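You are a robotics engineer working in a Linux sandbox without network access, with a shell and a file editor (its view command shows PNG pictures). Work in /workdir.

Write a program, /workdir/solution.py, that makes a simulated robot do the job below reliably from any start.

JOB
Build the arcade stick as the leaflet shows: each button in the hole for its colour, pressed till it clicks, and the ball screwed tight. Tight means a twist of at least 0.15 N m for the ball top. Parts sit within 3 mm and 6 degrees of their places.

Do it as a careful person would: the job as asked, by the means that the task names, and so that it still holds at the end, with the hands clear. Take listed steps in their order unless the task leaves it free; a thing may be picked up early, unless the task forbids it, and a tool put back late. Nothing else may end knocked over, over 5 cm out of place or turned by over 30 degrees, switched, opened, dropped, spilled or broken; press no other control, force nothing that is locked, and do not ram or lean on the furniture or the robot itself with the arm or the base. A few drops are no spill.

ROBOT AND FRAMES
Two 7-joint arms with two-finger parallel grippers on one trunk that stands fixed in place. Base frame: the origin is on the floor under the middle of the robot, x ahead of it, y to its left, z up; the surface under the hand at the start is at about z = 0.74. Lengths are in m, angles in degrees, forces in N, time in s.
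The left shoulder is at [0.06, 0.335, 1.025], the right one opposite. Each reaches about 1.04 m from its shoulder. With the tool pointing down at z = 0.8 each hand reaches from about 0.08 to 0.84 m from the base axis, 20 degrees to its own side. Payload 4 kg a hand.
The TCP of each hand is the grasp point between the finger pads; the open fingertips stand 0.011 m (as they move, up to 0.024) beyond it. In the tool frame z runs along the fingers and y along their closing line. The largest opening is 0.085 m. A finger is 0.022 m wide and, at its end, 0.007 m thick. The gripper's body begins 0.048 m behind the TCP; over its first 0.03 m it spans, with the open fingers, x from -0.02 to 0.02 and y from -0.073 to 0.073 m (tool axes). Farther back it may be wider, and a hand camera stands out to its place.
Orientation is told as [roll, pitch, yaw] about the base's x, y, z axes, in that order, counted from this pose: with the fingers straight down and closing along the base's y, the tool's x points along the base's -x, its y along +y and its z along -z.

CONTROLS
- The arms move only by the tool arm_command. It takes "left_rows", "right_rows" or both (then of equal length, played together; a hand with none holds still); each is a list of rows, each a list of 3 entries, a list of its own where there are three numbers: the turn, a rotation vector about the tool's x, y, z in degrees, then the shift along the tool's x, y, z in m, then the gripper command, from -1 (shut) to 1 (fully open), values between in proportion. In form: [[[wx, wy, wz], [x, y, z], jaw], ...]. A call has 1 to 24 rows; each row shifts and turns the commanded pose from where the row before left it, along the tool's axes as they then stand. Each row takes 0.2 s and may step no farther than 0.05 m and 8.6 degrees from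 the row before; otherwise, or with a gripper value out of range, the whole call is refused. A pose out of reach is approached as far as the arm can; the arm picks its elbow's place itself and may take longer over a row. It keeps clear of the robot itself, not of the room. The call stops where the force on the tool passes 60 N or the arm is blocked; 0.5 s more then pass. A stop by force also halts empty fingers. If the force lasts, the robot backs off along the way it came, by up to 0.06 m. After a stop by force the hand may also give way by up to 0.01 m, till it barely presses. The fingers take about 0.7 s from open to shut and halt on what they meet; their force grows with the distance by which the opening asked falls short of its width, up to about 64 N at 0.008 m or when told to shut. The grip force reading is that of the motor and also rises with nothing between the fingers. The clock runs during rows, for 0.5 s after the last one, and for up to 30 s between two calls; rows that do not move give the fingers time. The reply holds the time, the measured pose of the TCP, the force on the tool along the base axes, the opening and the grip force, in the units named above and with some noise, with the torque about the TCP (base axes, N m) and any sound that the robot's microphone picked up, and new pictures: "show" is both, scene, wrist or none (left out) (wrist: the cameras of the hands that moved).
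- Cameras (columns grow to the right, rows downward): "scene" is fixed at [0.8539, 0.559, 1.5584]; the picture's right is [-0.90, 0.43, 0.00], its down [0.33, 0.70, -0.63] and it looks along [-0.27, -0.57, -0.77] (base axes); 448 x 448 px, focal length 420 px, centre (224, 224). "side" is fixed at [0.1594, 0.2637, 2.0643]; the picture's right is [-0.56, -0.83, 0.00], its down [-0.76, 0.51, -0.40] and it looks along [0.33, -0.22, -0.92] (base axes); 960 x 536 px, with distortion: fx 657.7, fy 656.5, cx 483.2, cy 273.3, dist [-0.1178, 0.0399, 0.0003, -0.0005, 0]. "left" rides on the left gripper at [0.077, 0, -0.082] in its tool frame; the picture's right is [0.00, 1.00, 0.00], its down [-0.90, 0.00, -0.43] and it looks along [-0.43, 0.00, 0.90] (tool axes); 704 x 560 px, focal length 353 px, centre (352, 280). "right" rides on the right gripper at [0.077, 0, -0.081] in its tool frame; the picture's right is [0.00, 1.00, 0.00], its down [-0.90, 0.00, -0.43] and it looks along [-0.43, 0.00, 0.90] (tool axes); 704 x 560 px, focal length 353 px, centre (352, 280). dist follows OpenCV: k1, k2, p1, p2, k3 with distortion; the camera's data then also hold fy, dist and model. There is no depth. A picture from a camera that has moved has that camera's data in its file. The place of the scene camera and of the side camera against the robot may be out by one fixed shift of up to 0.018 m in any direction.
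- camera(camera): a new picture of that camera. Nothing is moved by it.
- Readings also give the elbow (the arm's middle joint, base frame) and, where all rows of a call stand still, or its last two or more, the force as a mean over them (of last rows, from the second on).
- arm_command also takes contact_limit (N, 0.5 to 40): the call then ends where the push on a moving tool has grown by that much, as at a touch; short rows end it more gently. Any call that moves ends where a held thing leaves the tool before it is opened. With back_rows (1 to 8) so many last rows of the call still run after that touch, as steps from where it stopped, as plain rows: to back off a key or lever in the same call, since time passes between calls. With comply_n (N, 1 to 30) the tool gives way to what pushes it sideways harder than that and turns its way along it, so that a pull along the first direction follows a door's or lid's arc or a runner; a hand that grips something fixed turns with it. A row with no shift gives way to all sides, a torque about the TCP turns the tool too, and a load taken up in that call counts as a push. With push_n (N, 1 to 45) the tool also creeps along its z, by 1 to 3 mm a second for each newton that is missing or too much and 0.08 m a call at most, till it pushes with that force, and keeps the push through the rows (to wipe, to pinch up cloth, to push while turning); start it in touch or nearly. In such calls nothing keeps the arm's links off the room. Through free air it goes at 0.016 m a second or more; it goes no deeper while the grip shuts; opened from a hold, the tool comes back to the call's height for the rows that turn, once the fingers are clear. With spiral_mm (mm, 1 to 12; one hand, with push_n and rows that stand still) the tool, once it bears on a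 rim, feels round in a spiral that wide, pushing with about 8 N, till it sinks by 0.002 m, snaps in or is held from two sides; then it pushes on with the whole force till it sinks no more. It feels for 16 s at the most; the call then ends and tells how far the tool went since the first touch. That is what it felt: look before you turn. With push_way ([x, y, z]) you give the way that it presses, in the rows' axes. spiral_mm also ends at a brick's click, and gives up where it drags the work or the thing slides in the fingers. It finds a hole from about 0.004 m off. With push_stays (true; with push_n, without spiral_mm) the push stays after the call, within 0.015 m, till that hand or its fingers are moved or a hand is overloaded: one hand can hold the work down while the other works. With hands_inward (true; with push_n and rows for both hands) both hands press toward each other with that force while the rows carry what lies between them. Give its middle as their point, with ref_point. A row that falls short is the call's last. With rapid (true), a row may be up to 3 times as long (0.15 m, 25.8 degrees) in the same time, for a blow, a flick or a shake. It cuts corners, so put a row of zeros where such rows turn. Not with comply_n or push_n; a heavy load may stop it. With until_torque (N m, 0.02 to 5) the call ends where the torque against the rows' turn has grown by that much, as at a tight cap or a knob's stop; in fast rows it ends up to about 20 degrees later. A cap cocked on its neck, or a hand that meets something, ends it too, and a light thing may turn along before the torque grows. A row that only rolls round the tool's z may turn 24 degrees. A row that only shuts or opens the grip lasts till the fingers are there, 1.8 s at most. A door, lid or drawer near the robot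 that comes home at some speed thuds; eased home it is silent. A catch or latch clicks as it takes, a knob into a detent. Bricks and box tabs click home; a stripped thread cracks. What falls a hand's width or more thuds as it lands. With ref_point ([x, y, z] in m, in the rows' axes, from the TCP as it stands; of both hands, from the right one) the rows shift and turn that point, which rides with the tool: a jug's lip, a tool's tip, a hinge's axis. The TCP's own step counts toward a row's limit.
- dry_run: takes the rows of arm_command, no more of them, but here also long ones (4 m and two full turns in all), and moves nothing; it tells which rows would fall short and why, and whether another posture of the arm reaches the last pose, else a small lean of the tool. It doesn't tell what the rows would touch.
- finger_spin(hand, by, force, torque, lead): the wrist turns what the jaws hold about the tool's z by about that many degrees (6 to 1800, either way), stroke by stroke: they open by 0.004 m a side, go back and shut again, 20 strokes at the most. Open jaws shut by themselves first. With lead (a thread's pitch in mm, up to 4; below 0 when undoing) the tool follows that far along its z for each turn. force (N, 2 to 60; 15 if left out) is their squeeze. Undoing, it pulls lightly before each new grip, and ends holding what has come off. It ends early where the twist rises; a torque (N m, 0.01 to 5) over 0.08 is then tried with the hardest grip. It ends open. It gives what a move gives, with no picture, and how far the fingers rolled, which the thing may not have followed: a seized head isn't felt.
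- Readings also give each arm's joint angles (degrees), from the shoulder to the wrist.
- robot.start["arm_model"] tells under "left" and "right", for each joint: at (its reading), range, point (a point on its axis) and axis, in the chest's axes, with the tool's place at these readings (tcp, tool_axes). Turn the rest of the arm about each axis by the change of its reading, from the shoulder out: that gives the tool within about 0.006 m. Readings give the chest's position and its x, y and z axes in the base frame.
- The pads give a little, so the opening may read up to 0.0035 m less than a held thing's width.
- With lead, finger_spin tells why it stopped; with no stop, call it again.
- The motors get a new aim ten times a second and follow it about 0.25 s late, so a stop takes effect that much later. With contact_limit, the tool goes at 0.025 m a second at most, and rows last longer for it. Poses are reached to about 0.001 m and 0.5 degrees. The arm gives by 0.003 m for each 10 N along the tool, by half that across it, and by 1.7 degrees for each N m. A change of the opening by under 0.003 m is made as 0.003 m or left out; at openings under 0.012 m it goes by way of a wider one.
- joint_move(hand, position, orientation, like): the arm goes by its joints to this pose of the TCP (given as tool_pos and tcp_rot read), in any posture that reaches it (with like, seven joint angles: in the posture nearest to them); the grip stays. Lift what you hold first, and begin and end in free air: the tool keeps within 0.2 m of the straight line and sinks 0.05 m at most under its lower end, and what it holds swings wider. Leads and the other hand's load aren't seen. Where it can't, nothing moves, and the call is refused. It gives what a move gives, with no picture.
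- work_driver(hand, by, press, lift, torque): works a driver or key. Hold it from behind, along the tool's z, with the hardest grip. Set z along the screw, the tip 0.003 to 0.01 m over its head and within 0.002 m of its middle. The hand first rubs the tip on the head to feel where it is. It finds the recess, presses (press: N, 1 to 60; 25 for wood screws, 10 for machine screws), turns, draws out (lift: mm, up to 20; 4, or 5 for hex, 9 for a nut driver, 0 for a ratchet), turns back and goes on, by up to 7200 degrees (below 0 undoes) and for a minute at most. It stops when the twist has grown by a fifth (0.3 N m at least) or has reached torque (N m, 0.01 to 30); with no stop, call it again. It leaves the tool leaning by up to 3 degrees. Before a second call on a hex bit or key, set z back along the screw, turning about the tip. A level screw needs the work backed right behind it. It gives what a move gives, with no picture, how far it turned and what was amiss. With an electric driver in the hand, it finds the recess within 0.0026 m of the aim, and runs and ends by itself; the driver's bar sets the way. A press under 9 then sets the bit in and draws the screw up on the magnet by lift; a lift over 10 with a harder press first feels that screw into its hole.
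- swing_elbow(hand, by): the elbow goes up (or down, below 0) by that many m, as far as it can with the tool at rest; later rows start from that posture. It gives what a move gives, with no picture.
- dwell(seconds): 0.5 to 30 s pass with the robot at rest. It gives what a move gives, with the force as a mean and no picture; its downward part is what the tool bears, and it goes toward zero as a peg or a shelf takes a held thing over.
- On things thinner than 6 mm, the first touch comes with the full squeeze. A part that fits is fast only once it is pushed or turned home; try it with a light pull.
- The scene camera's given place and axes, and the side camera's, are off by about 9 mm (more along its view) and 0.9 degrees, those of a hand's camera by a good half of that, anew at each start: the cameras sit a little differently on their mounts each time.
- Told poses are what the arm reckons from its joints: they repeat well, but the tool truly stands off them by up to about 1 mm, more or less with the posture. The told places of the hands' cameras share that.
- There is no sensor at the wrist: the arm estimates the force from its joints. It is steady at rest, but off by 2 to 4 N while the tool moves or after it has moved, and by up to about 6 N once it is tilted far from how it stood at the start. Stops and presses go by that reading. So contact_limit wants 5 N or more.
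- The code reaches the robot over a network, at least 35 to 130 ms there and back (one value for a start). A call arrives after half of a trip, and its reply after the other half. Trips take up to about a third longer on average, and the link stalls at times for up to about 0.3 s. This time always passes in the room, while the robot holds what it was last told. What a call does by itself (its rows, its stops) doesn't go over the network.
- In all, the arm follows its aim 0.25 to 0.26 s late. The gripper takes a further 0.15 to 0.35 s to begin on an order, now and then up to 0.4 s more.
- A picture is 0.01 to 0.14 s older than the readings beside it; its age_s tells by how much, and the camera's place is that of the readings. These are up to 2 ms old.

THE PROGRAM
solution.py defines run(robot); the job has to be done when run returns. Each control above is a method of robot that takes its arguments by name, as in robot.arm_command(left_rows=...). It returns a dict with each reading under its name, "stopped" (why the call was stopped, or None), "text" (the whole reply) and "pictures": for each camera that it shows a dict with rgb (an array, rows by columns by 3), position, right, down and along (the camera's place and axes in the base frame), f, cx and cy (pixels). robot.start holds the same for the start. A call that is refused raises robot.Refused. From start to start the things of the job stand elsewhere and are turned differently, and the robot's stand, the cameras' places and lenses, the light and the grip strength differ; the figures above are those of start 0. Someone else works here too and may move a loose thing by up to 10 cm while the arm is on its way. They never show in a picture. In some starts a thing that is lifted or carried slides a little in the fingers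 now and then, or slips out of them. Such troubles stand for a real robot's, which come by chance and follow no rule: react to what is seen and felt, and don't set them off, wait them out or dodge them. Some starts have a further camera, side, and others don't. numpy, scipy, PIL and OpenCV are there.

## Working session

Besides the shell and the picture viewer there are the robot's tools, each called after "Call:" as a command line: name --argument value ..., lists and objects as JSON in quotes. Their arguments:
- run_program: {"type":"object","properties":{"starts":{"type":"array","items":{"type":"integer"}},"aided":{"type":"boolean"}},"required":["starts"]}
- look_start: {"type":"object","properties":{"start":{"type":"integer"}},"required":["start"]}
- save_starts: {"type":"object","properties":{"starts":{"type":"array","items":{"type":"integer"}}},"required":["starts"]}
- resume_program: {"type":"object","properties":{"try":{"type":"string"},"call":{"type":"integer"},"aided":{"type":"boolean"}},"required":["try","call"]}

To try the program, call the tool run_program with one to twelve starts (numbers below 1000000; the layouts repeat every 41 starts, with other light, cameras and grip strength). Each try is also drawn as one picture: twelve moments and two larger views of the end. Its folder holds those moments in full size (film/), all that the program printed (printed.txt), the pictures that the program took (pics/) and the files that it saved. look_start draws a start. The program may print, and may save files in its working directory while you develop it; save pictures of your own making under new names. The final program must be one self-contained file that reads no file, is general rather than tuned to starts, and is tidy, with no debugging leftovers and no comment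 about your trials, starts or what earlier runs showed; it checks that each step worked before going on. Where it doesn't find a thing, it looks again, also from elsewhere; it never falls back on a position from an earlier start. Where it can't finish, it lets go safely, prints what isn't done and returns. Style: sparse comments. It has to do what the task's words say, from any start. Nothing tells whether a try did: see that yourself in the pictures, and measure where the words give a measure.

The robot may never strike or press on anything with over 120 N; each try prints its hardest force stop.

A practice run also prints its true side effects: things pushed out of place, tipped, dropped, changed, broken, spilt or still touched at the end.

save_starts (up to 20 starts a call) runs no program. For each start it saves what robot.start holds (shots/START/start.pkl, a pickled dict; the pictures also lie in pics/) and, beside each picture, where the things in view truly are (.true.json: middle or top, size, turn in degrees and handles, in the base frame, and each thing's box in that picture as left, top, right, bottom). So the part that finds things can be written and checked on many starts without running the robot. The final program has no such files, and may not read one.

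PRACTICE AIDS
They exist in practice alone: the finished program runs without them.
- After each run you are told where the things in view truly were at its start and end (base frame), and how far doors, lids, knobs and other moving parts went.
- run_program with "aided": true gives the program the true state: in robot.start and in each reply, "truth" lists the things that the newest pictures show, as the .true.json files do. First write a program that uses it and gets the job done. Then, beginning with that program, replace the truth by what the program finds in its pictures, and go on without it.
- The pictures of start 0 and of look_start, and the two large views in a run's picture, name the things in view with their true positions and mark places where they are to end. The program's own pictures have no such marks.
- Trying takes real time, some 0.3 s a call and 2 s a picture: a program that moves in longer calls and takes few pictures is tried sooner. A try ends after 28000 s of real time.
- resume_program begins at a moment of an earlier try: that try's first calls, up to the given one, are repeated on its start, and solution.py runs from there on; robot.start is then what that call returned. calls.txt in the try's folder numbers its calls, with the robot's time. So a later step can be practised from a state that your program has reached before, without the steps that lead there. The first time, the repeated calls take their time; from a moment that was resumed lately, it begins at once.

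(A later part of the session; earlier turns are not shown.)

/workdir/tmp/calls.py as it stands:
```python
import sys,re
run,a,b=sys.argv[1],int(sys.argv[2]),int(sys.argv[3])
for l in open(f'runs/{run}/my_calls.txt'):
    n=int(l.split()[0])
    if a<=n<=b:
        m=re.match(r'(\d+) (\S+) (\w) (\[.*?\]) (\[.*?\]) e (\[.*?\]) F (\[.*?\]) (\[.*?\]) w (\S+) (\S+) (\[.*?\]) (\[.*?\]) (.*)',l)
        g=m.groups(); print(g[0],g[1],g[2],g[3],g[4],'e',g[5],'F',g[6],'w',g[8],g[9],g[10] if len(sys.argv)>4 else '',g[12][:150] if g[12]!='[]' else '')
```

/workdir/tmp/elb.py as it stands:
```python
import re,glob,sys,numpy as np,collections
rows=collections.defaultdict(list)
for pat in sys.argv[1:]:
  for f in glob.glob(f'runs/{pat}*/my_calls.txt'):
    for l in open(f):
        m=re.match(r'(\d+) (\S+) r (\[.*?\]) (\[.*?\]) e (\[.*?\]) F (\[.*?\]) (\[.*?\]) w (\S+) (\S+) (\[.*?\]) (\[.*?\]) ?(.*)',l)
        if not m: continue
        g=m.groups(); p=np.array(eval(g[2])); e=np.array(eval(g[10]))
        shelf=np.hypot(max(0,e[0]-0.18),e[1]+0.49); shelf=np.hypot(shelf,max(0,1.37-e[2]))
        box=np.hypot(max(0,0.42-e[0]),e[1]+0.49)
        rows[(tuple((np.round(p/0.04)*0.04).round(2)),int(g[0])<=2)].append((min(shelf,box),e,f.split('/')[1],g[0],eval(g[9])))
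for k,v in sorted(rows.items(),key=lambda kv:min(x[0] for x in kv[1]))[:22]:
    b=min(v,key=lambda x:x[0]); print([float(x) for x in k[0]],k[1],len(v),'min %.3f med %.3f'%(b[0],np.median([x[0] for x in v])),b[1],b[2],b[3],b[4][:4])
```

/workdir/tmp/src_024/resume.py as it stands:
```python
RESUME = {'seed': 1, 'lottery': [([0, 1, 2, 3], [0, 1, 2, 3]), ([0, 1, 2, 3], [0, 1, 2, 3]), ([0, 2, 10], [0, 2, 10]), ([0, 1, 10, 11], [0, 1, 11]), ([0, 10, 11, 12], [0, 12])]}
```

Call:
run_program --starts '[44,1032,1001,1019,1094,1069,1073,5]'

```text
start 44: the program ran to its end; ended at 102 s after 79 calls; force stops 0; side effects: none; picture: runs/038_start44/film.png
truly, at the start (base frame, m): arcade stick middle [0.562, -0.035, 0.785], turned -8.0 degrees; shaft sleeve middle [0.645, 0.355, 0.757], turned 90.0 degrees; dust washer middle [0.645, 0.295, 0.757], turned 90.0 degrees; arcade button middle [0.612, -0.36, 0.758], turned 89.0 degrees; arcade button middle [0.549, -0.229, 0.758], turned 89.0 degrees; arcade button middle [0.64, -0.221, 0.758], turned -134.0 degrees; arcade button middle [0.548, -0.294, 0.758], turned 89.0 degrees; arcade button middle [0.547, -0.359, 0.758], turned 89.0 degrees; arcade button middle [0.613, -0.295, 0.758], turned 89.0 degrees; arcade button middle [0.669, -0.358, 0.758], turned -10.0 degrees; arcade button middle [0.678, -0.296, 0.758], turned 89.0 degrees; small arcade button middle [0.565, 0.358, 0.758], turned 90.0 degrees; small arcade button middle [0.567, 0.251, 0.758], turned 37.0 degrees; ball top middle [0.679, 0.225, 0.761], turned -74.0 degrees; bottom letter boxes door middle [0.547, -0.606, 1.07], turned to 0.0 degrees (shut 0.0, open 105.0); network plug middle [0.566, -0.438, 0.746], turned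 90.0 degrees
truly, at the end (base frame, m): arcade stick middle [0.562, -0.035, 0.785], turned -8.0 degrees; shaft sleeve middle [0.645, 0.355, 0.757], turned 90.0 degrees; dust washer middle [0.645, 0.295, 0.757], turned 90.0 degrees; arcade button middle [0.612, -0.36, 0.758], turned 89.0 degrees; arcade button middle [0.549, -0.229, 0.758], turned 89.0 degrees; arcade button middle [0.64, -0.221, 0.758], turned -134.0 degrees; arcade button middle [0.548, -0.294, 0.758], turned 89.0 degrees; arcade button middle [0.547, -0.359, 0.758], turned 89.0 degrees; arcade button middle [0.613, -0.295, 0.758], turned 89.0 degrees; arcade button middle [0.669, -0.358, 0.758], turned -10.0 degrees; arcade button middle [0.678, -0.296, 0.758], turned 89.0 degrees; small arcade button middle [0.565, 0.358, 0.758], turned 90.0 degrees; small arcade button middle [0.567, 0.251, 0.758], turned 37.0 degrees; ball top middle [0.679, 0.225, 0.761], turned -74.0 degrees; bottom letter boxes door middle [0.547, -0.606, 1.07], turned to 0.0 degrees (shut 0.0, open 105.0); network plug middle [0.566, -0.438, 0.746], turned 90.0 degrees
truly, parts that move: bottom letter boxes door turns from 0 (shut) to 105 (open) degrees: 0 at the start, 0 to 0 on the way, 0 at the end

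start 1032: the program ran to its end; ended at 100 s after 79 calls; force stops 0; side effects: none; picture: runs/038_start1032/film.png
truly, at the start (base frame, m): arcade stick middle [0.569, -0.014, 0.785], turned -8.0 degrees; shaft sleeve middle [0.627, 0.354, 0.757], turned 94.0 degrees; dust washer middle [0.631, 0.294, 0.757], turned 94.0 degrees; arcade button middle [0.657, -0.358, 0.758], turned -102.0 degrees; arcade button middle [0.55, -0.225, 0.758], turned 90.0 degrees; arcade button middle [0.701, -0.212, 0.758], turned -83.0 degrees; arcade button middle [0.552, -0.279, 0.758], turned -103.0 degrees; arcade button middle [0.596, -0.363, 0.758], turned 50.0 degrees; arcade button middle [0.615, -0.29, 0.758], turned 90.0 degrees; arcade button middle [0.615, -0.225, 0.758], turned 90.0 degrees; arcade button middle [0.68, -0.29, 0.758], turned 90.0 degrees; small arcade button middle [0.547, 0.351, 0.758], turned 94.0 degrees; small arcade button middle [0.577, 0.301, 0.758], turned 115.0 degrees; ball top middle [0.604, 0.215, 0.76], turned -73.0 degrees; bottom letter boxes door middle [0.547, -0.606, 1.07], turned to 0.0 degrees (shut 0.0, open 105.0); network plug middle [0.566, -0.438, 0.746], turned 90.0 degrees
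truly, at the end (base frame, m): arcade stick middle [0.569, -0.014, 0.785], turned -8.0 degrees; shaft sleeve middle [0.627, 0.354, 0.757], turned 94.0 degrees; dust washer middle [0.631, 0.294, 0.757], turned 94.0 degrees; arcade button middle [0.657, -0.358, 0.758], turned -102.0 degrees; arcade button middle [0.55, -0.225, 0.758], turned 90.0 degrees; arcade button middle [0.701, -0.212, 0.758], turned -83.0 degrees; arcade button middle [0.552, -0.279, 0.758], turned -103.0 degrees; arcade button middle [0.596, -0.363, 0.758], turned 50.0 degrees; arcade button middle [0.615, -0.29, 0.758], turned 90.0 degrees; arcade button middle [0.615, -0.225, 0.758], turned 90.0 degrees; arcade button middle [0.68, -0.29, 0.758], turned 90.0 degrees; small arcade button middle [0.547, 0.351, 0.758], turned 94.0 degrees; small arcade button middle [0.577, 0.301, 0.758], turned 115.0 degrees; ball top middle [0.604, 0.215, 0.76], turned -73.0 degrees; bottom letter boxes door middle [0.547, -0.606, 1.07], turned to 0.0 degrees (shut 0.0, open 105.0); network plug middle [0.566, -0.438, 0.746], turned 90.0 degrees
truly, parts that move: bottom letter boxes door turns from 0 (shut) to 105 (open) degrees: 0 at the start, 0 to 0 on the way, 0 at the end

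start 1001: the program ran to its end; ended at 109 s after 80 calls; force stops 0; side effects: none; picture: runs/038_start1001/film.png
truly, at the start (base frame, m): arcade stick middle [0.655, 0.104, 0.785], turned 25.0 degrees; shaft sleeve middle [0.754, 0.459, 0.757], turned 89.0 degrees; dust washer middle [0.753, 0.399, 0.757], turned 89.0 degrees; arcade button middle [0.733, -0.252, 0.758], turned -71.0 degrees; arcade button middle [0.702, -0.102, 0.758], turned 143.0 degrees; arcade button middle [0.803, -0.11, 0.758], turned -170.0 degrees; arcade button middle [0.65, -0.19, 0.758], turned 90.0 degrees; arcade button middle [0.66, -0.247, 0.758], turned 123.0 degrees; arcade button middle [0.794, -0.274, 0.758], turned 152.0 degrees; arcade button middle [0.727, -0.165, 0.758], turned -72.0 degrees; arcade button middle [0.797, -0.172, 0.758], turned -49.0 degrees; small arcade button middle [0.674, 0.463, 0.758], turned 89.0 degrees; small arcade button middle [0.673, 0.407, 0.758], turned 89.0 degrees; ball top middle [0.679, 0.353, 0.76], turned -161.0 degrees; bottom letter boxes door middle [0.647, -0.506, 1.07], turned to 0.0 degrees (shut 0.0, open 105.0); network plug middle [0.666, -0.338, 0.746], turned 90.0 degrees
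truly, at the end (base frame, m): arcade stick middle [0.655, 0.104, 0.785], turned 25.0 degrees; shaft sleeve middle [0.754, 0.459, 0.757], turned 89.0 degrees; dust washer middle [0.753, 0.399, 0.757], turned 89.0 degrees; arcade button middle [0.733, -0.252, 0.758], turned -71.0 degrees; arcade button middle [0.702, -0.102, 0.758], turned 143.0 degrees; arcade button middle [0.803, -0.11, 0.758], turned -170.0 degrees; arcade button middle [0.65, -0.19, 0.758], turned 90.0 degrees; arcade button middle [0.66, -0.247, 0.758], turned 123.0 degrees; arcade button middle [0.794, -0.274, 0.758], turned 152.0 degrees; arcade button middle [0.727, -0.165, 0.758], turned -72.0 degrees; arcade button middle [0.797, -0.172, 0.758], turned -49.0 degrees; small arcade button middle [0.674, 0.463, 0.758], turned 89.0 degrees; small arcade button middle [0.673, 0.407, 0.758], turned 89.0 degrees; ball top middle [0.679, 0.353, 0.76], turned -161.0 degrees; bottom letter boxes door middle [0.647, -0.506, 1.07], turned to 0.0 degrees (shut 0.0, open 105.0); network plug middle [0.666, -0.382, 0.746], turned 90.0 degrees
truly, parts that move: bottom letter boxes door turns from 0 (shut) to 105 (open) degrees: 0 at the start, 0 to 0 on the way, 0 at the end

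start 1019: the program ran to its end; ended at 114 s after 82 calls; force stops 0; side effects: none; picture: runs/038_start1019/film.png
truly, at the start (base frame, m): arcade stick middle [0.703, 0.061, 0.785], turned -87.0 degrees; shaft sleeve middle [0.738, 0.405, 0.757], turned 92.0 degrees; dust washer middle [0.74, 0.345, 0.757], turned 92.0 degrees; arcade button middle [0.715, -0.305, 0.758], turned 90.0 degrees; arcade button middle [0.65, -0.175, 0.758], turned 90.0 degrees; arcade button middle [0.78, -0.175, 0.758], turned 90.0 degrees; arcade button middle [0.65, -0.24, 0.758], turned 90.0 degrees; arcade button middle [0.794, -0.321, 0.758], turned -113.0 degrees; arcade button middle [0.715, -0.24, 0.758], turned 90.0 degrees; arcade button middle [0.715, -0.175, 0.758], turned 90.0 degrees; arcade button middle [0.646, -0.327, 0.758], turned -28.0 degrees; small arcade button middle [0.658, 0.405, 0.758], turned 92.0 degrees; small arcade button middle [0.66, 0.349, 0.758], turned 92.0 degrees; ball top middle [0.66, 0.263, 0.761], turned 142.0 degrees; dispenser leaflet middle [-0.01, -0.629, 1.183], turned -180.0 degrees; bottom letter boxes door middle [0.647, -0.556, 1.07], turned to 0.0 degrees (shut 0.0, open 105.0)
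truly, at the end (base frame, m): arcade stick middle [0.703, 0.061, 0.785], turned -87.0 degrees; shaft sleeve middle [0.738, 0.405, 0.757], turned 92.0 degrees; dust washer middle [0.74, 0.345, 0.757], turned 92.0 degrees; arcade button middle [0.715, -0.305, 0.758], turned 90.0 degrees; arcade button middle [0.65, -0.175, 0.758], turned 90.0 degrees; arcade button middle [0.78, -0.175, 0.758], turned 90.0 degrees; arcade button middle [0.65, -0.24, 0.758], turned 90.0 degrees; arcade button middle [0.794, -0.321, 0.758], turned -113.0 degrees; arcade button middle [0.715, -0.24, 0.758], turned 90.0 degrees; arcade button middle [0.715, -0.175, 0.758], turned 90.0 degrees; arcade button middle [0.646, -0.327, 0.758], turned -28.0 degrees; small arcade button middle [0.658, 0.405, 0.758], turned 92.0 degrees; small arcade button middle [0.66, 0.349, 0.758], turned 92.0 degrees; ball top middle [0.66, 0.263, 0.761], turned 142.0 degrees; bottom letter boxes door middle [0.647, -0.556, 1.07], turned to 0.0 degrees (shut 0.0, open 105.0); network plug middle [0.666, -0.388, 0.746], turned 90.0 degrees
truly, parts that move: bottom letter boxes door turns from 0 (shut) to 105 (open) degrees: 0 at the start, 0 to 0 on the way, 0 at the end

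start 1094: the program ran to its end; ended at 105 s after 77 calls; force stops 0; side effects: none; picture: runs/038_start1094/film.png
truly, at the start (base frame, m): arcade stick middle [0.675, 0.067, 0.785], turned -88.0 degrees; shaft sleeve middle [0.745, 0.405, 0.757], turned 90.0 degrees; dust washer middle [0.745, 0.345, 0.757], turned 90.0 degrees; arcade button middle [0.748, -0.316, 0.758], turned -27.0 degrees; arcade button middle [0.659, -0.159, 0.758], turned -139.0 degrees; arcade button middle [0.78, -0.175, 0.758], turned 90.0 degrees; arcade button middle [0.65, -0.24, 0.758], turned 90.0 degrees; arcade button middle [0.653, -0.314, 0.758], turned -91.0 degrees; arcade button middle [0.715, -0.24, 0.758], turned 90.0 degrees; arcade button middle [0.715, -0.175, 0.758], turned 90.0 degrees; arcade button middle [0.774, -0.262, 0.758], turned 77.0 degrees; small arcade button middle [0.665, 0.408, 0.758], turned 90.0 degrees; small arcade button middle [0.682, 0.322, 0.758], turned 163.0 degrees; ball top middle [0.741, 0.268, 0.76], turned -115.0 degrees; dispenser leaflet middle [-0.01, -0.629, 1.183], turned -180.0 degrees; bottom letter boxes door middle [0.647, -0.556, 1.07], turned to 0.0 degrees (shut 0.0, open 105.0)
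truly, at the end (base frame, m): arcade stick middle [0.675, 0.067, 0.785], turned -88.0 degrees; shaft sleeve middle [0.745, 0.405, 0.757], turned 90.0 degrees; dust washer middle [0.745, 0.345, 0.757], turned 90.0 degrees; arcade button middle [0.748, -0.316, 0.758], turned -27.0 degrees; arcade button middle [0.659, -0.159, 0.758], turned -139.0 degrees; arcade button middle [0.78, -0.175, 0.758], turned 90.0 degrees; arcade button middle [0.65, -0.24, 0.758], turned 90.0 degrees; arcade button middle [0.653, -0.314, 0.758], turned -91.0 degrees; arcade button middle [0.715, -0.24, 0.758], turned 90.0 degrees; arcade button middle [0.715, -0.175, 0.758], turned 90.0 degrees; arcade button middle [0.774, -0.262, 0.758], turned 77.0 degrees; small arcade button middle [0.665, 0.408, 0.758], turned 90.0 degrees; small arcade button middle [0.682, 0.322, 0.758], turned 163.0 degrees; ball top middle [0.741, 0.268, 0.76], turned -115.0 degrees; bottom letter boxes door middle [0.647, -0.556, 1.07], turned to 0.0 degrees (shut 0.0, open 105.0); network plug middle [0.666, -0.388, 0.746], turned 90.0 degrees
truly, parts that move: bottom letter boxes door turns from 0 (shut) to 105 (open) degrees: 0 at the start, 0 to 0 on the way, 0 at the end

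start 1069: the program ran to its end; ended at 102 s after 76 calls; force stops 0; side effects: none; picture: runs/038_start1069/film.png
truly, at the start (base frame, m): arcade stick middle [0.562, -0.035, 0.785], turned -8.0 degrees; shaft sleeve middle [0.645, 0.355, 0.757], turned 90.0 degrees; dust washer middle [0.645, 0.295, 0.757], turned 90.0 degrees; arcade button middle [0.612, -0.36, 0.758], turned 89.0 degrees; arcade button middle [0.549, -0.229, 0.758], turned 89.0 degrees; arcade button middle [0.64, -0.221, 0.758], turned -134.0 degrees; arcade button middle [0.548, -0.294, 0.758], turned 89.0 degrees; arcade button middle [0.547, -0.359, 0.758], turned 89.0 degrees; arcade button middle [0.613, -0.295, 0.758], turned 89.0 degrees; arcade button middle [0.669, -0.358, 0.758], turned -10.0 degrees; arcade button middle [0.678, -0.296, 0.758], turned 89.0 degrees; small arcade button middle [0.565, 0.358, 0.758], turned 90.0 degrees; small arcade button middle [0.567, 0.251, 0.758], turned 37.0 degrees; ball top middle [0.679, 0.225, 0.761], turned -74.0 degrees; bottom letter boxes door middle [0.547, -0.606, 1.07], turned to 0.0 degrees (shut 0.0, open 105.0); network plug middle [0.566, -0.438, 0.746], turned 90.0 degrees
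truly, at the end (base frame, m): arcade stick middle [0.562, -0.035, 0.785], turned -8.0 degrees; shaft sleeve middle [0.645, 0.355, 0.757], turned 90.0 degrees; dust washer middle [0.645, 0.295, 0.757], turned 90.0 degrees; arcade button middle [0.612, -0.36, 0.758], turned 89.0 degrees; arcade button middle [0.549, -0.229, 0.758], turned 89.0 degrees; arcade button middle [0.64, -0.221, 0.758], turned -134.0 degrees; arcade button middle [0.548, -0.294, 0.758], turned 89.0 degrees; arcade button middle [0.547, -0.359, 0.758], turned 89.0 degrees; arcade button middle [0.613, -0.295, 0.758], turned 89.0 degrees; arcade button middle [0.669, -0.358, 0.758], turned -10.0 degrees; arcade button middle [0.678, -0.296, 0.758], turned 89.0 degrees; small arcade button middle [0.565, 0.358, 0.758], turned 90.0 degrees; small arcade button middle [0.567, 0.251, 0.758], turned 37.0 degrees; ball top middle [0.679, 0.225, 0.761], turned -74.0 degrees; bottom letter boxes door middle [0.547, -0.606, 1.07], turned to 0.0 degrees (shut 0.0, open 105.0); network plug middle [0.566, -0.438, 0.746], turned 90.0 degrees
truly, parts that move: bottom letter boxes door turns from 0 (shut) to 105 (open) degrees: 0 at the start, 0 to 0 on the way, 0 at the end

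start 1073: the program ran to its end; ended at 111 s after 78 calls; force stops 0; side effects: none; picture: runs/038_start1073/film.png
truly, at the start (base frame, m): arcade stick middle [0.569, -0.014, 0.785], turned -8.0 degrees; shaft sleeve middle [0.627, 0.353, 0.757], turned 94.0 degrees; dust washer middle [0.631, 0.293, 0.757], turned 94.0 degrees; arcade button middle [0.657, -0.358, 0.758], turned -102.0 degrees; arcade button middle [0.55, -0.225, 0.758], turned 90.0 degrees; arcade button middle [0.701, -0.212, 0.758], turned -83.0 degrees; arcade button middle [0.552, -0.279, 0.758], turned -103.0 degrees; arcade button middle [0.596, -0.363, 0.758], turned 50.0 degrees; arcade button middle [0.615, -0.29, 0.758], turned 90.0 degrees; arcade button middle [0.615, -0.225, 0.758], turned 90.0 degrees; arcade button middle [0.68, -0.29, 0.758], turned 90.0 degrees; small arcade button middle [0.547, 0.351, 0.758], turned 94.0 degrees; small arcade button middle [0.577, 0.301, 0.758], turned 115.0 degrees; ball top middle [0.604, 0.215, 0.76], turned -73.0 degrees; bottom letter boxes door middle [0.547, -0.606, 1.07], turned to 0.0 degrees (shut 0.0, open 105.0); network plug middle [0.566, -0.438, 0.746], turned 90.0 degrees
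truly, at the end (base frame, m): arcade stick middle [0.569, -0.014, 0.785], turned -8.0 degrees; shaft sleeve middle [0.627, 0.353, 0.757], turned 94.0 degrees; dust washer middle [0.631, 0.293, 0.757], turned 94.0 degrees; arcade button middle [0.657, -0.358, 0.758], turned -102.0 degrees; arcade button middle [0.55, -0.225, 0.758], turned 90.0 degrees; arcade button middle [0.701, -0.212, 0.758], turned -83.0 degrees; arcade button middle [0.552, -0.279, 0.758], turned -103.0 degrees; arcade button middle [0.596, -0.363, 0.758], turned 50.0 degrees; arcade button middle [0.615, -0.29, 0.758], turned 90.0 degrees; arcade button middle [0.615, -0.225, 0.758], turned 90.0 degrees; arcade button middle [0.68, -0.29, 0.758], turned 90.0 degrees; small arcade button middle [0.547, 0.351, 0.758], turned 94.0 degrees; small arcade button middle [0.577, 0.301, 0.758], turned 115.0 degrees; ball top middle [0.604, 0.215, 0.76], turned -73.0 degrees; bottom letter boxes door middle [0.547, -0.606, 1.07], turned to 0.0 degrees (shut 0.0, open 105.0); network plug middle [0.566, -0.438, 0.746], turned 90.0 degrees
truly, parts that move: bottom letter boxes door turns from 0 (shut) to 105 (open) degrees: 0 at the start, 0 to 0 on the way, 0 at the end

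start 5: the program ran to its end; ended at 96 s after 76 calls; force stops 0; side effects: none; picture: runs/038_start5/film.png
truly, at the start (base frame, m): arcade stick middle [0.676, 0.102, 0.785], turned -87.0 degrees; shaft sleeve middle [0.665, 0.458, 0.757], turned 94.0 degrees; dust washer middle [0.669, 0.398, 0.757], turned 94.0 degrees; arcade button middle [0.684, -0.214, 0.758], turned 86.0 degrees; arcade button middle [0.6, -0.125, 0.758], turned 90.0 degrees; arcade button middle [0.734, -0.107, 0.758], turned -42.0 degrees; arcade button middle [0.66, -0.275, 0.758], turned 149.0 degrees; arcade button middle [0.619, -0.179, 0.758], turned 131.0 degrees; arcade button middle [0.745, -0.243, 0.758], turned -88.0 degrees; arcade button middle [0.665, -0.125, 0.758], turned 90.0 degrees; arcade button middle [0.73, -0.19, 0.758], turned 90.0 degrees; small arcade button middle [0.585, 0.455, 0.758], turned 94.0 degrees; small arcade button middle [0.61, 0.411, 0.758], turned 94.0 degrees; ball top middle [0.625, 0.315, 0.761], turned 38.0 degrees; bottom letter boxes door middle [0.597, -0.506, 1.07], turned to 0.0 degrees (shut 0.0, open 105.0); lever parts tray middle [0.628, 0.4, 0.75], turned -86.0 degrees
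truly, at the end (base frame, m): arcade stick middle [0.676, 0.102, 0.785], turned -87.0 degrees; shaft sleeve middle [0.665, 0.458, 0.757], turned 94.0 degrees; dust washer middle [0.669, 0.398, 0.757], turned 94.0 degrees; arcade button middle [0.684, -0.214, 0.758], turned 86.0 degrees; arcade button middle [0.6, -0.125, 0.758], turned 90.0 degrees; arcade button middle [0.734, -0.107, 0.758], turned -42.0 degrees; arcade button middle [0.66, -0.275, 0.758], turned 149.0 degrees; arcade button middle [0.619, -0.179, 0.758], turned 131.0 degrees; arcade button middle [0.745, -0.243, 0.758], turned -88.0 degrees; arcade button middle [0.665, -0.125, 0.758], turned 90.0 degrees; arcade button middle [0.73, -0.19, 0.758], turned 90.0 degrees; small arcade button middle [0.585, 0.455, 0.758], turned 94.0 degrees; small arcade button middle [0.61, 0.411, 0.758], turned 94.0 degrees; ball top middle [0.625, 0.315, 0.761], turned 38.0 degrees; bottom letter boxes door middle [0.597, -0.506, 1.07], turned to 0.0 degrees (shut 0.0, open 105.0); network plug middle [0.616, -0.338, 0.746], turned 90.0 degrees
truly, parts that move: bottom letter boxes door turns from 0 (shut) to 105 (open) degrees: 0 at the start, 0 to 0 on the way, 0 at the end
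```

```bash
cd /workdir && cp tmp/solution_031.py solution.py; grep -c "leant\|blocked\|short by" runs/033*/my_calls.txt; for s in 44 1032 1019 1094 1069; do echo == $s; python tmp/calls.py 033_start$s 1 6 x | grep " r " | sed 's/ e \[[^]]*\]//; s/ w 0.08[0-9]* [0-9.]*//; s/right hand out of reach, approached as far as the arm can//' | cut -c1-170; done; python tmp/elb.py 033 | head -8
```

```text
== 44
== 1032
== 1019
== 1094
== 1069grep: runs/033*/my_calls.txt: No such file or directory
Traceback (most recent call last):
  File "/workdir/tmp/calls.py", line 3, in <module>
    for l in open(f'runs/{run}/my_calls.txt'):
             ~~~~^^^^^^^^^^^^^^^^^^^^^^^^^^^^
FileNotFoundError: [Errno 2] No such file or directory: 'runs/033_start44/my_calls.txt'
Traceback (most recent call last):
  File "/workdir/tmp/calls.py", line 3, in <module>
    for l in open(f'runs/{run}/my_calls.txt'):
             ~~~~^^^^^^^^^^^^^^^^^^^^^^^^^^^^
FileNotFoundError: [Errno 2] No such file or directory: 'runs/033_start1032/my_calls.txt'
Traceback (most recent call last):
  File "/workdir/tmp/calls.py", line 3, in <module>
    for l in open(f'runs/{run}/my_calls.txt'):
             ~~~~^^^^^^^^^^^^^^^^^^^^^^^^^^^^
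FileNotFoundError: [Errno 2] No such file or directory: 'runs/033_start1019/my_calls.txt'
Traceback (most recent call last):
  File "/workdir/tmp/calls.py", line 3, in <module>
    for l in open(f'runs/{run}/my_calls.txt'):
             ~~~~^^^^^^^^^^^^^^^^^^^^^^^^^^^^
FileNotFoundError: [Errno 2] No such file or directory: 'runs/033_start1094/my_calls.txt'
Traceback (most recent call last):
  File "/workdir/tmp/calls.py", line 3, in <module>
    for l in open(f'runs/{run}/my_calls.txt'):
             ~~~~^^^^^^^^^^^^^^^^^^^^^^^^^^^^
FileNotFoundError: [Errno 2] No such file or directory: 'runs/033_start1069/my_calls.txt'
```

```bash
cd /workdir; ls runs | tail -15; cat src/resume.py; grep -c "leant\|blocked\|short by" runs/038*/my_calls.txt; python tmp/elb.py 038 | head -20
```

```text
031_start47
031_start48
031_start58
031_start82
031_start83
031_start94
032_start44
038_start1001
038_start1019
038_start1032
038_start1069
038_start1073
038_start1094
038_start44
038_start5
RESUME = {'startup':1}
runs/038_start1001/my_calls.txt:0
runs/038_start1019/my_calls.txt:0
runs/038_start1032/my_calls.txt:0
runs/038_start1069/my_calls.txt:0
runs/038_start1073/my_calls.txt:0
runs/038_start1094/my_calls.txt:0
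runs/038_start44/my_calls.txt:0
runs/038_start5/my_calls.txt:0
[0.4, -0.2, 1.08] True 3 min 0.060 med 0.097 [ 0.237  -0.471   1.3798] 038_start44 1 [138.7, -33.3, 83.0, 92.1]
[0.44, -0.2, 1.08] True 2 min 0.102 med 0.138 [ 0.268  -0.438   1.3751] 038_start5 1 [-25.0, 34.6, -78.4, 83.2]
[0.48, -0.24, 1.08] True 2 min 0.115 med 0.127 [ 0.203  -0.377   1.4181] 038_start1001 1 [-15.4, 21.5, -39.8, 80.4]
[0.48, -0.36, 1.04] False 11 min 0.117 med 0.142 [ 0.1899 -0.3731  1.423 ] 038_start1094 60 [-16.1, 19.3, -19.0, 88.9]
[0.44, -0.32, 1.0] False 6 min 0.124 med 0.127 [ 0.156  -0.3661  1.4331] 038_start1094 3 [-17.1, 14.4, -20.0, 99.8]
[0.4, -0.2, 1.08] False 2 min 0.124 med 0.124 [ 0.1408 -0.366   1.4361] 038_start44 3 [146.5, -12.7, 118.3, 91.9]
[0.48, -0.32, 1.0] True 3 min 0.125 med 0.127 [ 0.193  -0.3652  1.4231] 038_start1094 2 [-12.2, 19.4, -22.1, 93.3]
[0.44, -0.36, 1.0] False 16 min 0.127 med 0.161 [ 0.1331 -0.3631  1.4381] 038_start1094 4 [-20.3, 11.2, -18.1, 103.6]
[0.48, -0.28, 1.0] True 1 min 0.127 med 0.127 [ 0.1942 -0.3638  1.422 ] 038_start1069 2 [-11.9, 19.5, -21.7, 93.3]
[0.4, -0.36, 1.0] False 16 min 0.128 med 0.153 [ 0.1311 -0.362   1.4379] 038_start1069 4 [-20.0, 10.9, -17.6, 103.8]
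[0.48, -0.28, 1.0] False 2 min 0.131 med 0.131 [ 0.193 -0.36   1.423] 038_start1032 5 [-10.4, 19.2, -19.6, 93.2]
[0.4, -0.2, 1.04] False 15 min 0.133 med 0.165 [ 0.1429 -0.357   1.437 ] 038_start1032 3 [151.8, -12.4, 125.4, 95.5]
[0.44, -0.32, 1.04] False 1 min 0.133 med 0.133 [ 0.149  -0.357   1.4347] 038_start1001 3 [-13.4, 13.1, -19.5, 95.8]
[0.4, -0.2, 1.04] True 1 min 0.133 med 0.133 [ 0.142  -0.3569  1.4371] 038_start1032 2 [151.8, -12.4, 125.5, 95.5]
[0.44, -0.24, 1.04] False 5 min 0.138 med 0.158 [ 0.1581 -0.3519  1.4338] 038_start1094 62 [-9.3, 14.1, -25.2, 96.4]
[0.48, -0.36, 1.0] False 5 min 0.138 med 0.140 [ 0.19   -0.352   1.4239] 038_start5 59 [-7.1, 18.3, -6.7, 89.6]
[0.56, -0.28, 1.0] False 6 min 0.140 med 0.172 [ 0.2579 -0.3739  1.3939] 038_start1019 63 [-10.8, 29.1, -23.7, 75.6]
[0.56, -0.28, 1.04] False 3 min 0.148 med 0.161 [ 0.2579 -0.3639  1.395 ] 038_start1094 58 [-8.0, 28.8, -19.4, 74.7]
[0.44, -0.24, 1.0] False 3 min 0.155 med 0.157 [ 0.1538 -0.3351  1.435 ] 038_start5 62 [0.2, 13.2, -13.1, 97.0]
[0.44, -0.28, 1.04] False 1 min 0.156 med 0.156 [ 0.1418 -0.3341  1.4379] 038_start5 3 [1.1, 11.2, -5.2, 97.8]
```

```bash
cd /workdir; wc -l src/*.py solution.py; cat build.sh
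```

```text
   170 src/a_core.py
   392 src/b_view.py
   239 src/c_arm.py
    98 src/d_plan.py
   178 src/dev.py
   510 src/e_job.py
     1 src/resume.py
  1365 solution.py
  2953 total
#!/bin/bash
# ./build.sh [final]
cd /workdir
if [ "$1" = final ]; then cat src/[a-e]_*.py | grep -v '#DEV$' | sed -e "s/\.look('[a-z]*')/.look()/" -e "s/def look(self, tag='')/def look(self)/" > solution.py
else cat src/a_*.py src/resume.py src/dev.py src/[b-e]_*.py > solution.py; fi
python -m py_compile solution.py && wc -l solution.py
```

```bash
cd /workdir; python tmp/calls.py 038_start44 1 7 x; echo ------; python tmp/calls.py 038_start1032 1 7 x; cat runs/038*/printed.txt | head -30
```

```text
1 1.4 r [0.41, -0.2074, 1.0857] [0.0, -0.2, 19.2] e [-0.2   0.18  0.61] F [0.7, 0.3, -1.4] w 0.0852 0.1 [138.7, -33.3, 83.0, 92.1, 33.2, 92.0, 143.5] 
2 3.4 r [0.41, -0.2077, 1.0851] [0.1, -0.1, 19.1] e [-0.2  -0.12  0.01] F [0.8, -0.8, -0.9] w 0.0852 0.2 [146.6, -12.7, 118.4, 91.9, 11.2, 82.0, 170.0] ['right hand out of reach, approached as far as the arm can: row 1']
3 4.3 r [0.41, -0.2077, 1.085] [0.1, -0.1, 19.1] e [-0.2  -0.12 -0.09] F [0.7, -0.6, -0.8] w 0.0852 0.1 [146.5, -12.7, 118.3, 91.9, 11.2, 82.0, 170.0] ['right hand out of reach, approached as far as the arm can: row 1']
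4 5.2 r [0.41, -0.2077, 1.085] [0.1, -0.1, 19.1] e [-0.2  -0.12 -0.09] F [0.7, -0.6, -0.8] w 0.0852 0.1 [146.5, -12.8, 118.3, 91.9, 11.2, 82.0, 170.0] ['right hand out of reach, approached as far as the arm can: row 1']
5 12.9 r [0.48, -0.2999, 1.0003] [-0.2, 0.1, -24.7] e [ 69.8  -92.32 -84.79] F [-1.7, 1.0, 0.1] w 0.0852 0.0 [-10.0, 19.3, -19.2, 93.0, 6.8, 69.0, 144.6] 
6 13.9 r [0.4436, -0.3358, 0.9996] [0.3, 0.0, -34.3] e [-0.41  0.13 -0.57] F [0.1, 0.2, -0.3] w 0.0852 0.0 [-14.8, 14.0, -16.9, 100.1, 4.1, 66.4, 142.5] 
7 14.7 r [0.4192, -0.3597, 0.9996] [0.3, 0.0, -40.4] e [-0.8   0.33 -0.42] F [0.0, 0.2, -0.4] w 0.0852 0.0 [-17.7, 10.8, -15.0, 104.0, 2.8, 65.5, 141.5] 
------
1 1.4 r [0.4114, -0.2061, 1.0602] [-0.3, 0.0, 18.8] e [-0.38  0.84  0.01] F [-0.7, 0.1, 0.9] w 0.0851 0.2 [141.5, -40.2, 79.0, 95.5, 39.6, 93.0, 135.4] 
2 3.9 r [0.4113, -0.2066, 1.06] [0.0, -0.1, 18.8] e [-0.48  0.34 -0.19] F [0.2, 0.8, 0.3] w 0.0851 0.0 [151.8, -12.4, 125.5, 95.5, 10.4, 77.3, 170.9] ['right hand out of reach, approached as far as the arm can: row 1']
3 4.7 r [0.4111, -0.2066, 1.06] [0.0, -0.1, 18.8] e [-0.68  0.34 -0.19] F [0.2, 0.8, 0.3] w 0.0851 0.1 [151.8, -12.4, 125.4, 95.5, 10.4, 77.3, 170.9] ['right hand out of reach, approached as far as the arm can: row 1']
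4 5.6 r [0.4111, -0.2066, 1.06] [0.0, -0.1, 18.8] e [-0.68  0.34 -0.19] F [0.2, 0.8, 0.3] w 0.0851 0.1 [151.8, -12.4, 125.4, 95.5, 10.4, 77.3, 170.9] ['right hand out of reach, approached as far as the arm can: row 1']
5 13.6 r [0.4802, -0.2997, 1.0005] [0.0, -0.1, -24.8] e [ 68.42 -92.76 -59.69] F [0.5, 0.0, 0.9] w 0.0851 0.1 [-10.4, 19.2, -19.6, 93.2, 6.8, 68.7, 144.6] 
6 14.6 r [0.4435, -0.3361, 0.9993] [0.1, -0.1, -34.4] e [-0.57 -0.25 -0.87] F [-1.0, 1.0, 0.5] w 0.0851 0.1 [-14.8, 14.0, -17.2, 100.1, 4.5, 66.4, 142.0] 
7 15.3 r [0.4194, -0.3604, 0.9996] [0.1, -0.1, -40.1] e [-0.58 -0.38 -0.37] F [-0.7, 0.9, 0.2] w 0.0851 0.1 [-17.9, 10.8, -15.3, 104.0, 3.1, 65.5, 141.5] 
```

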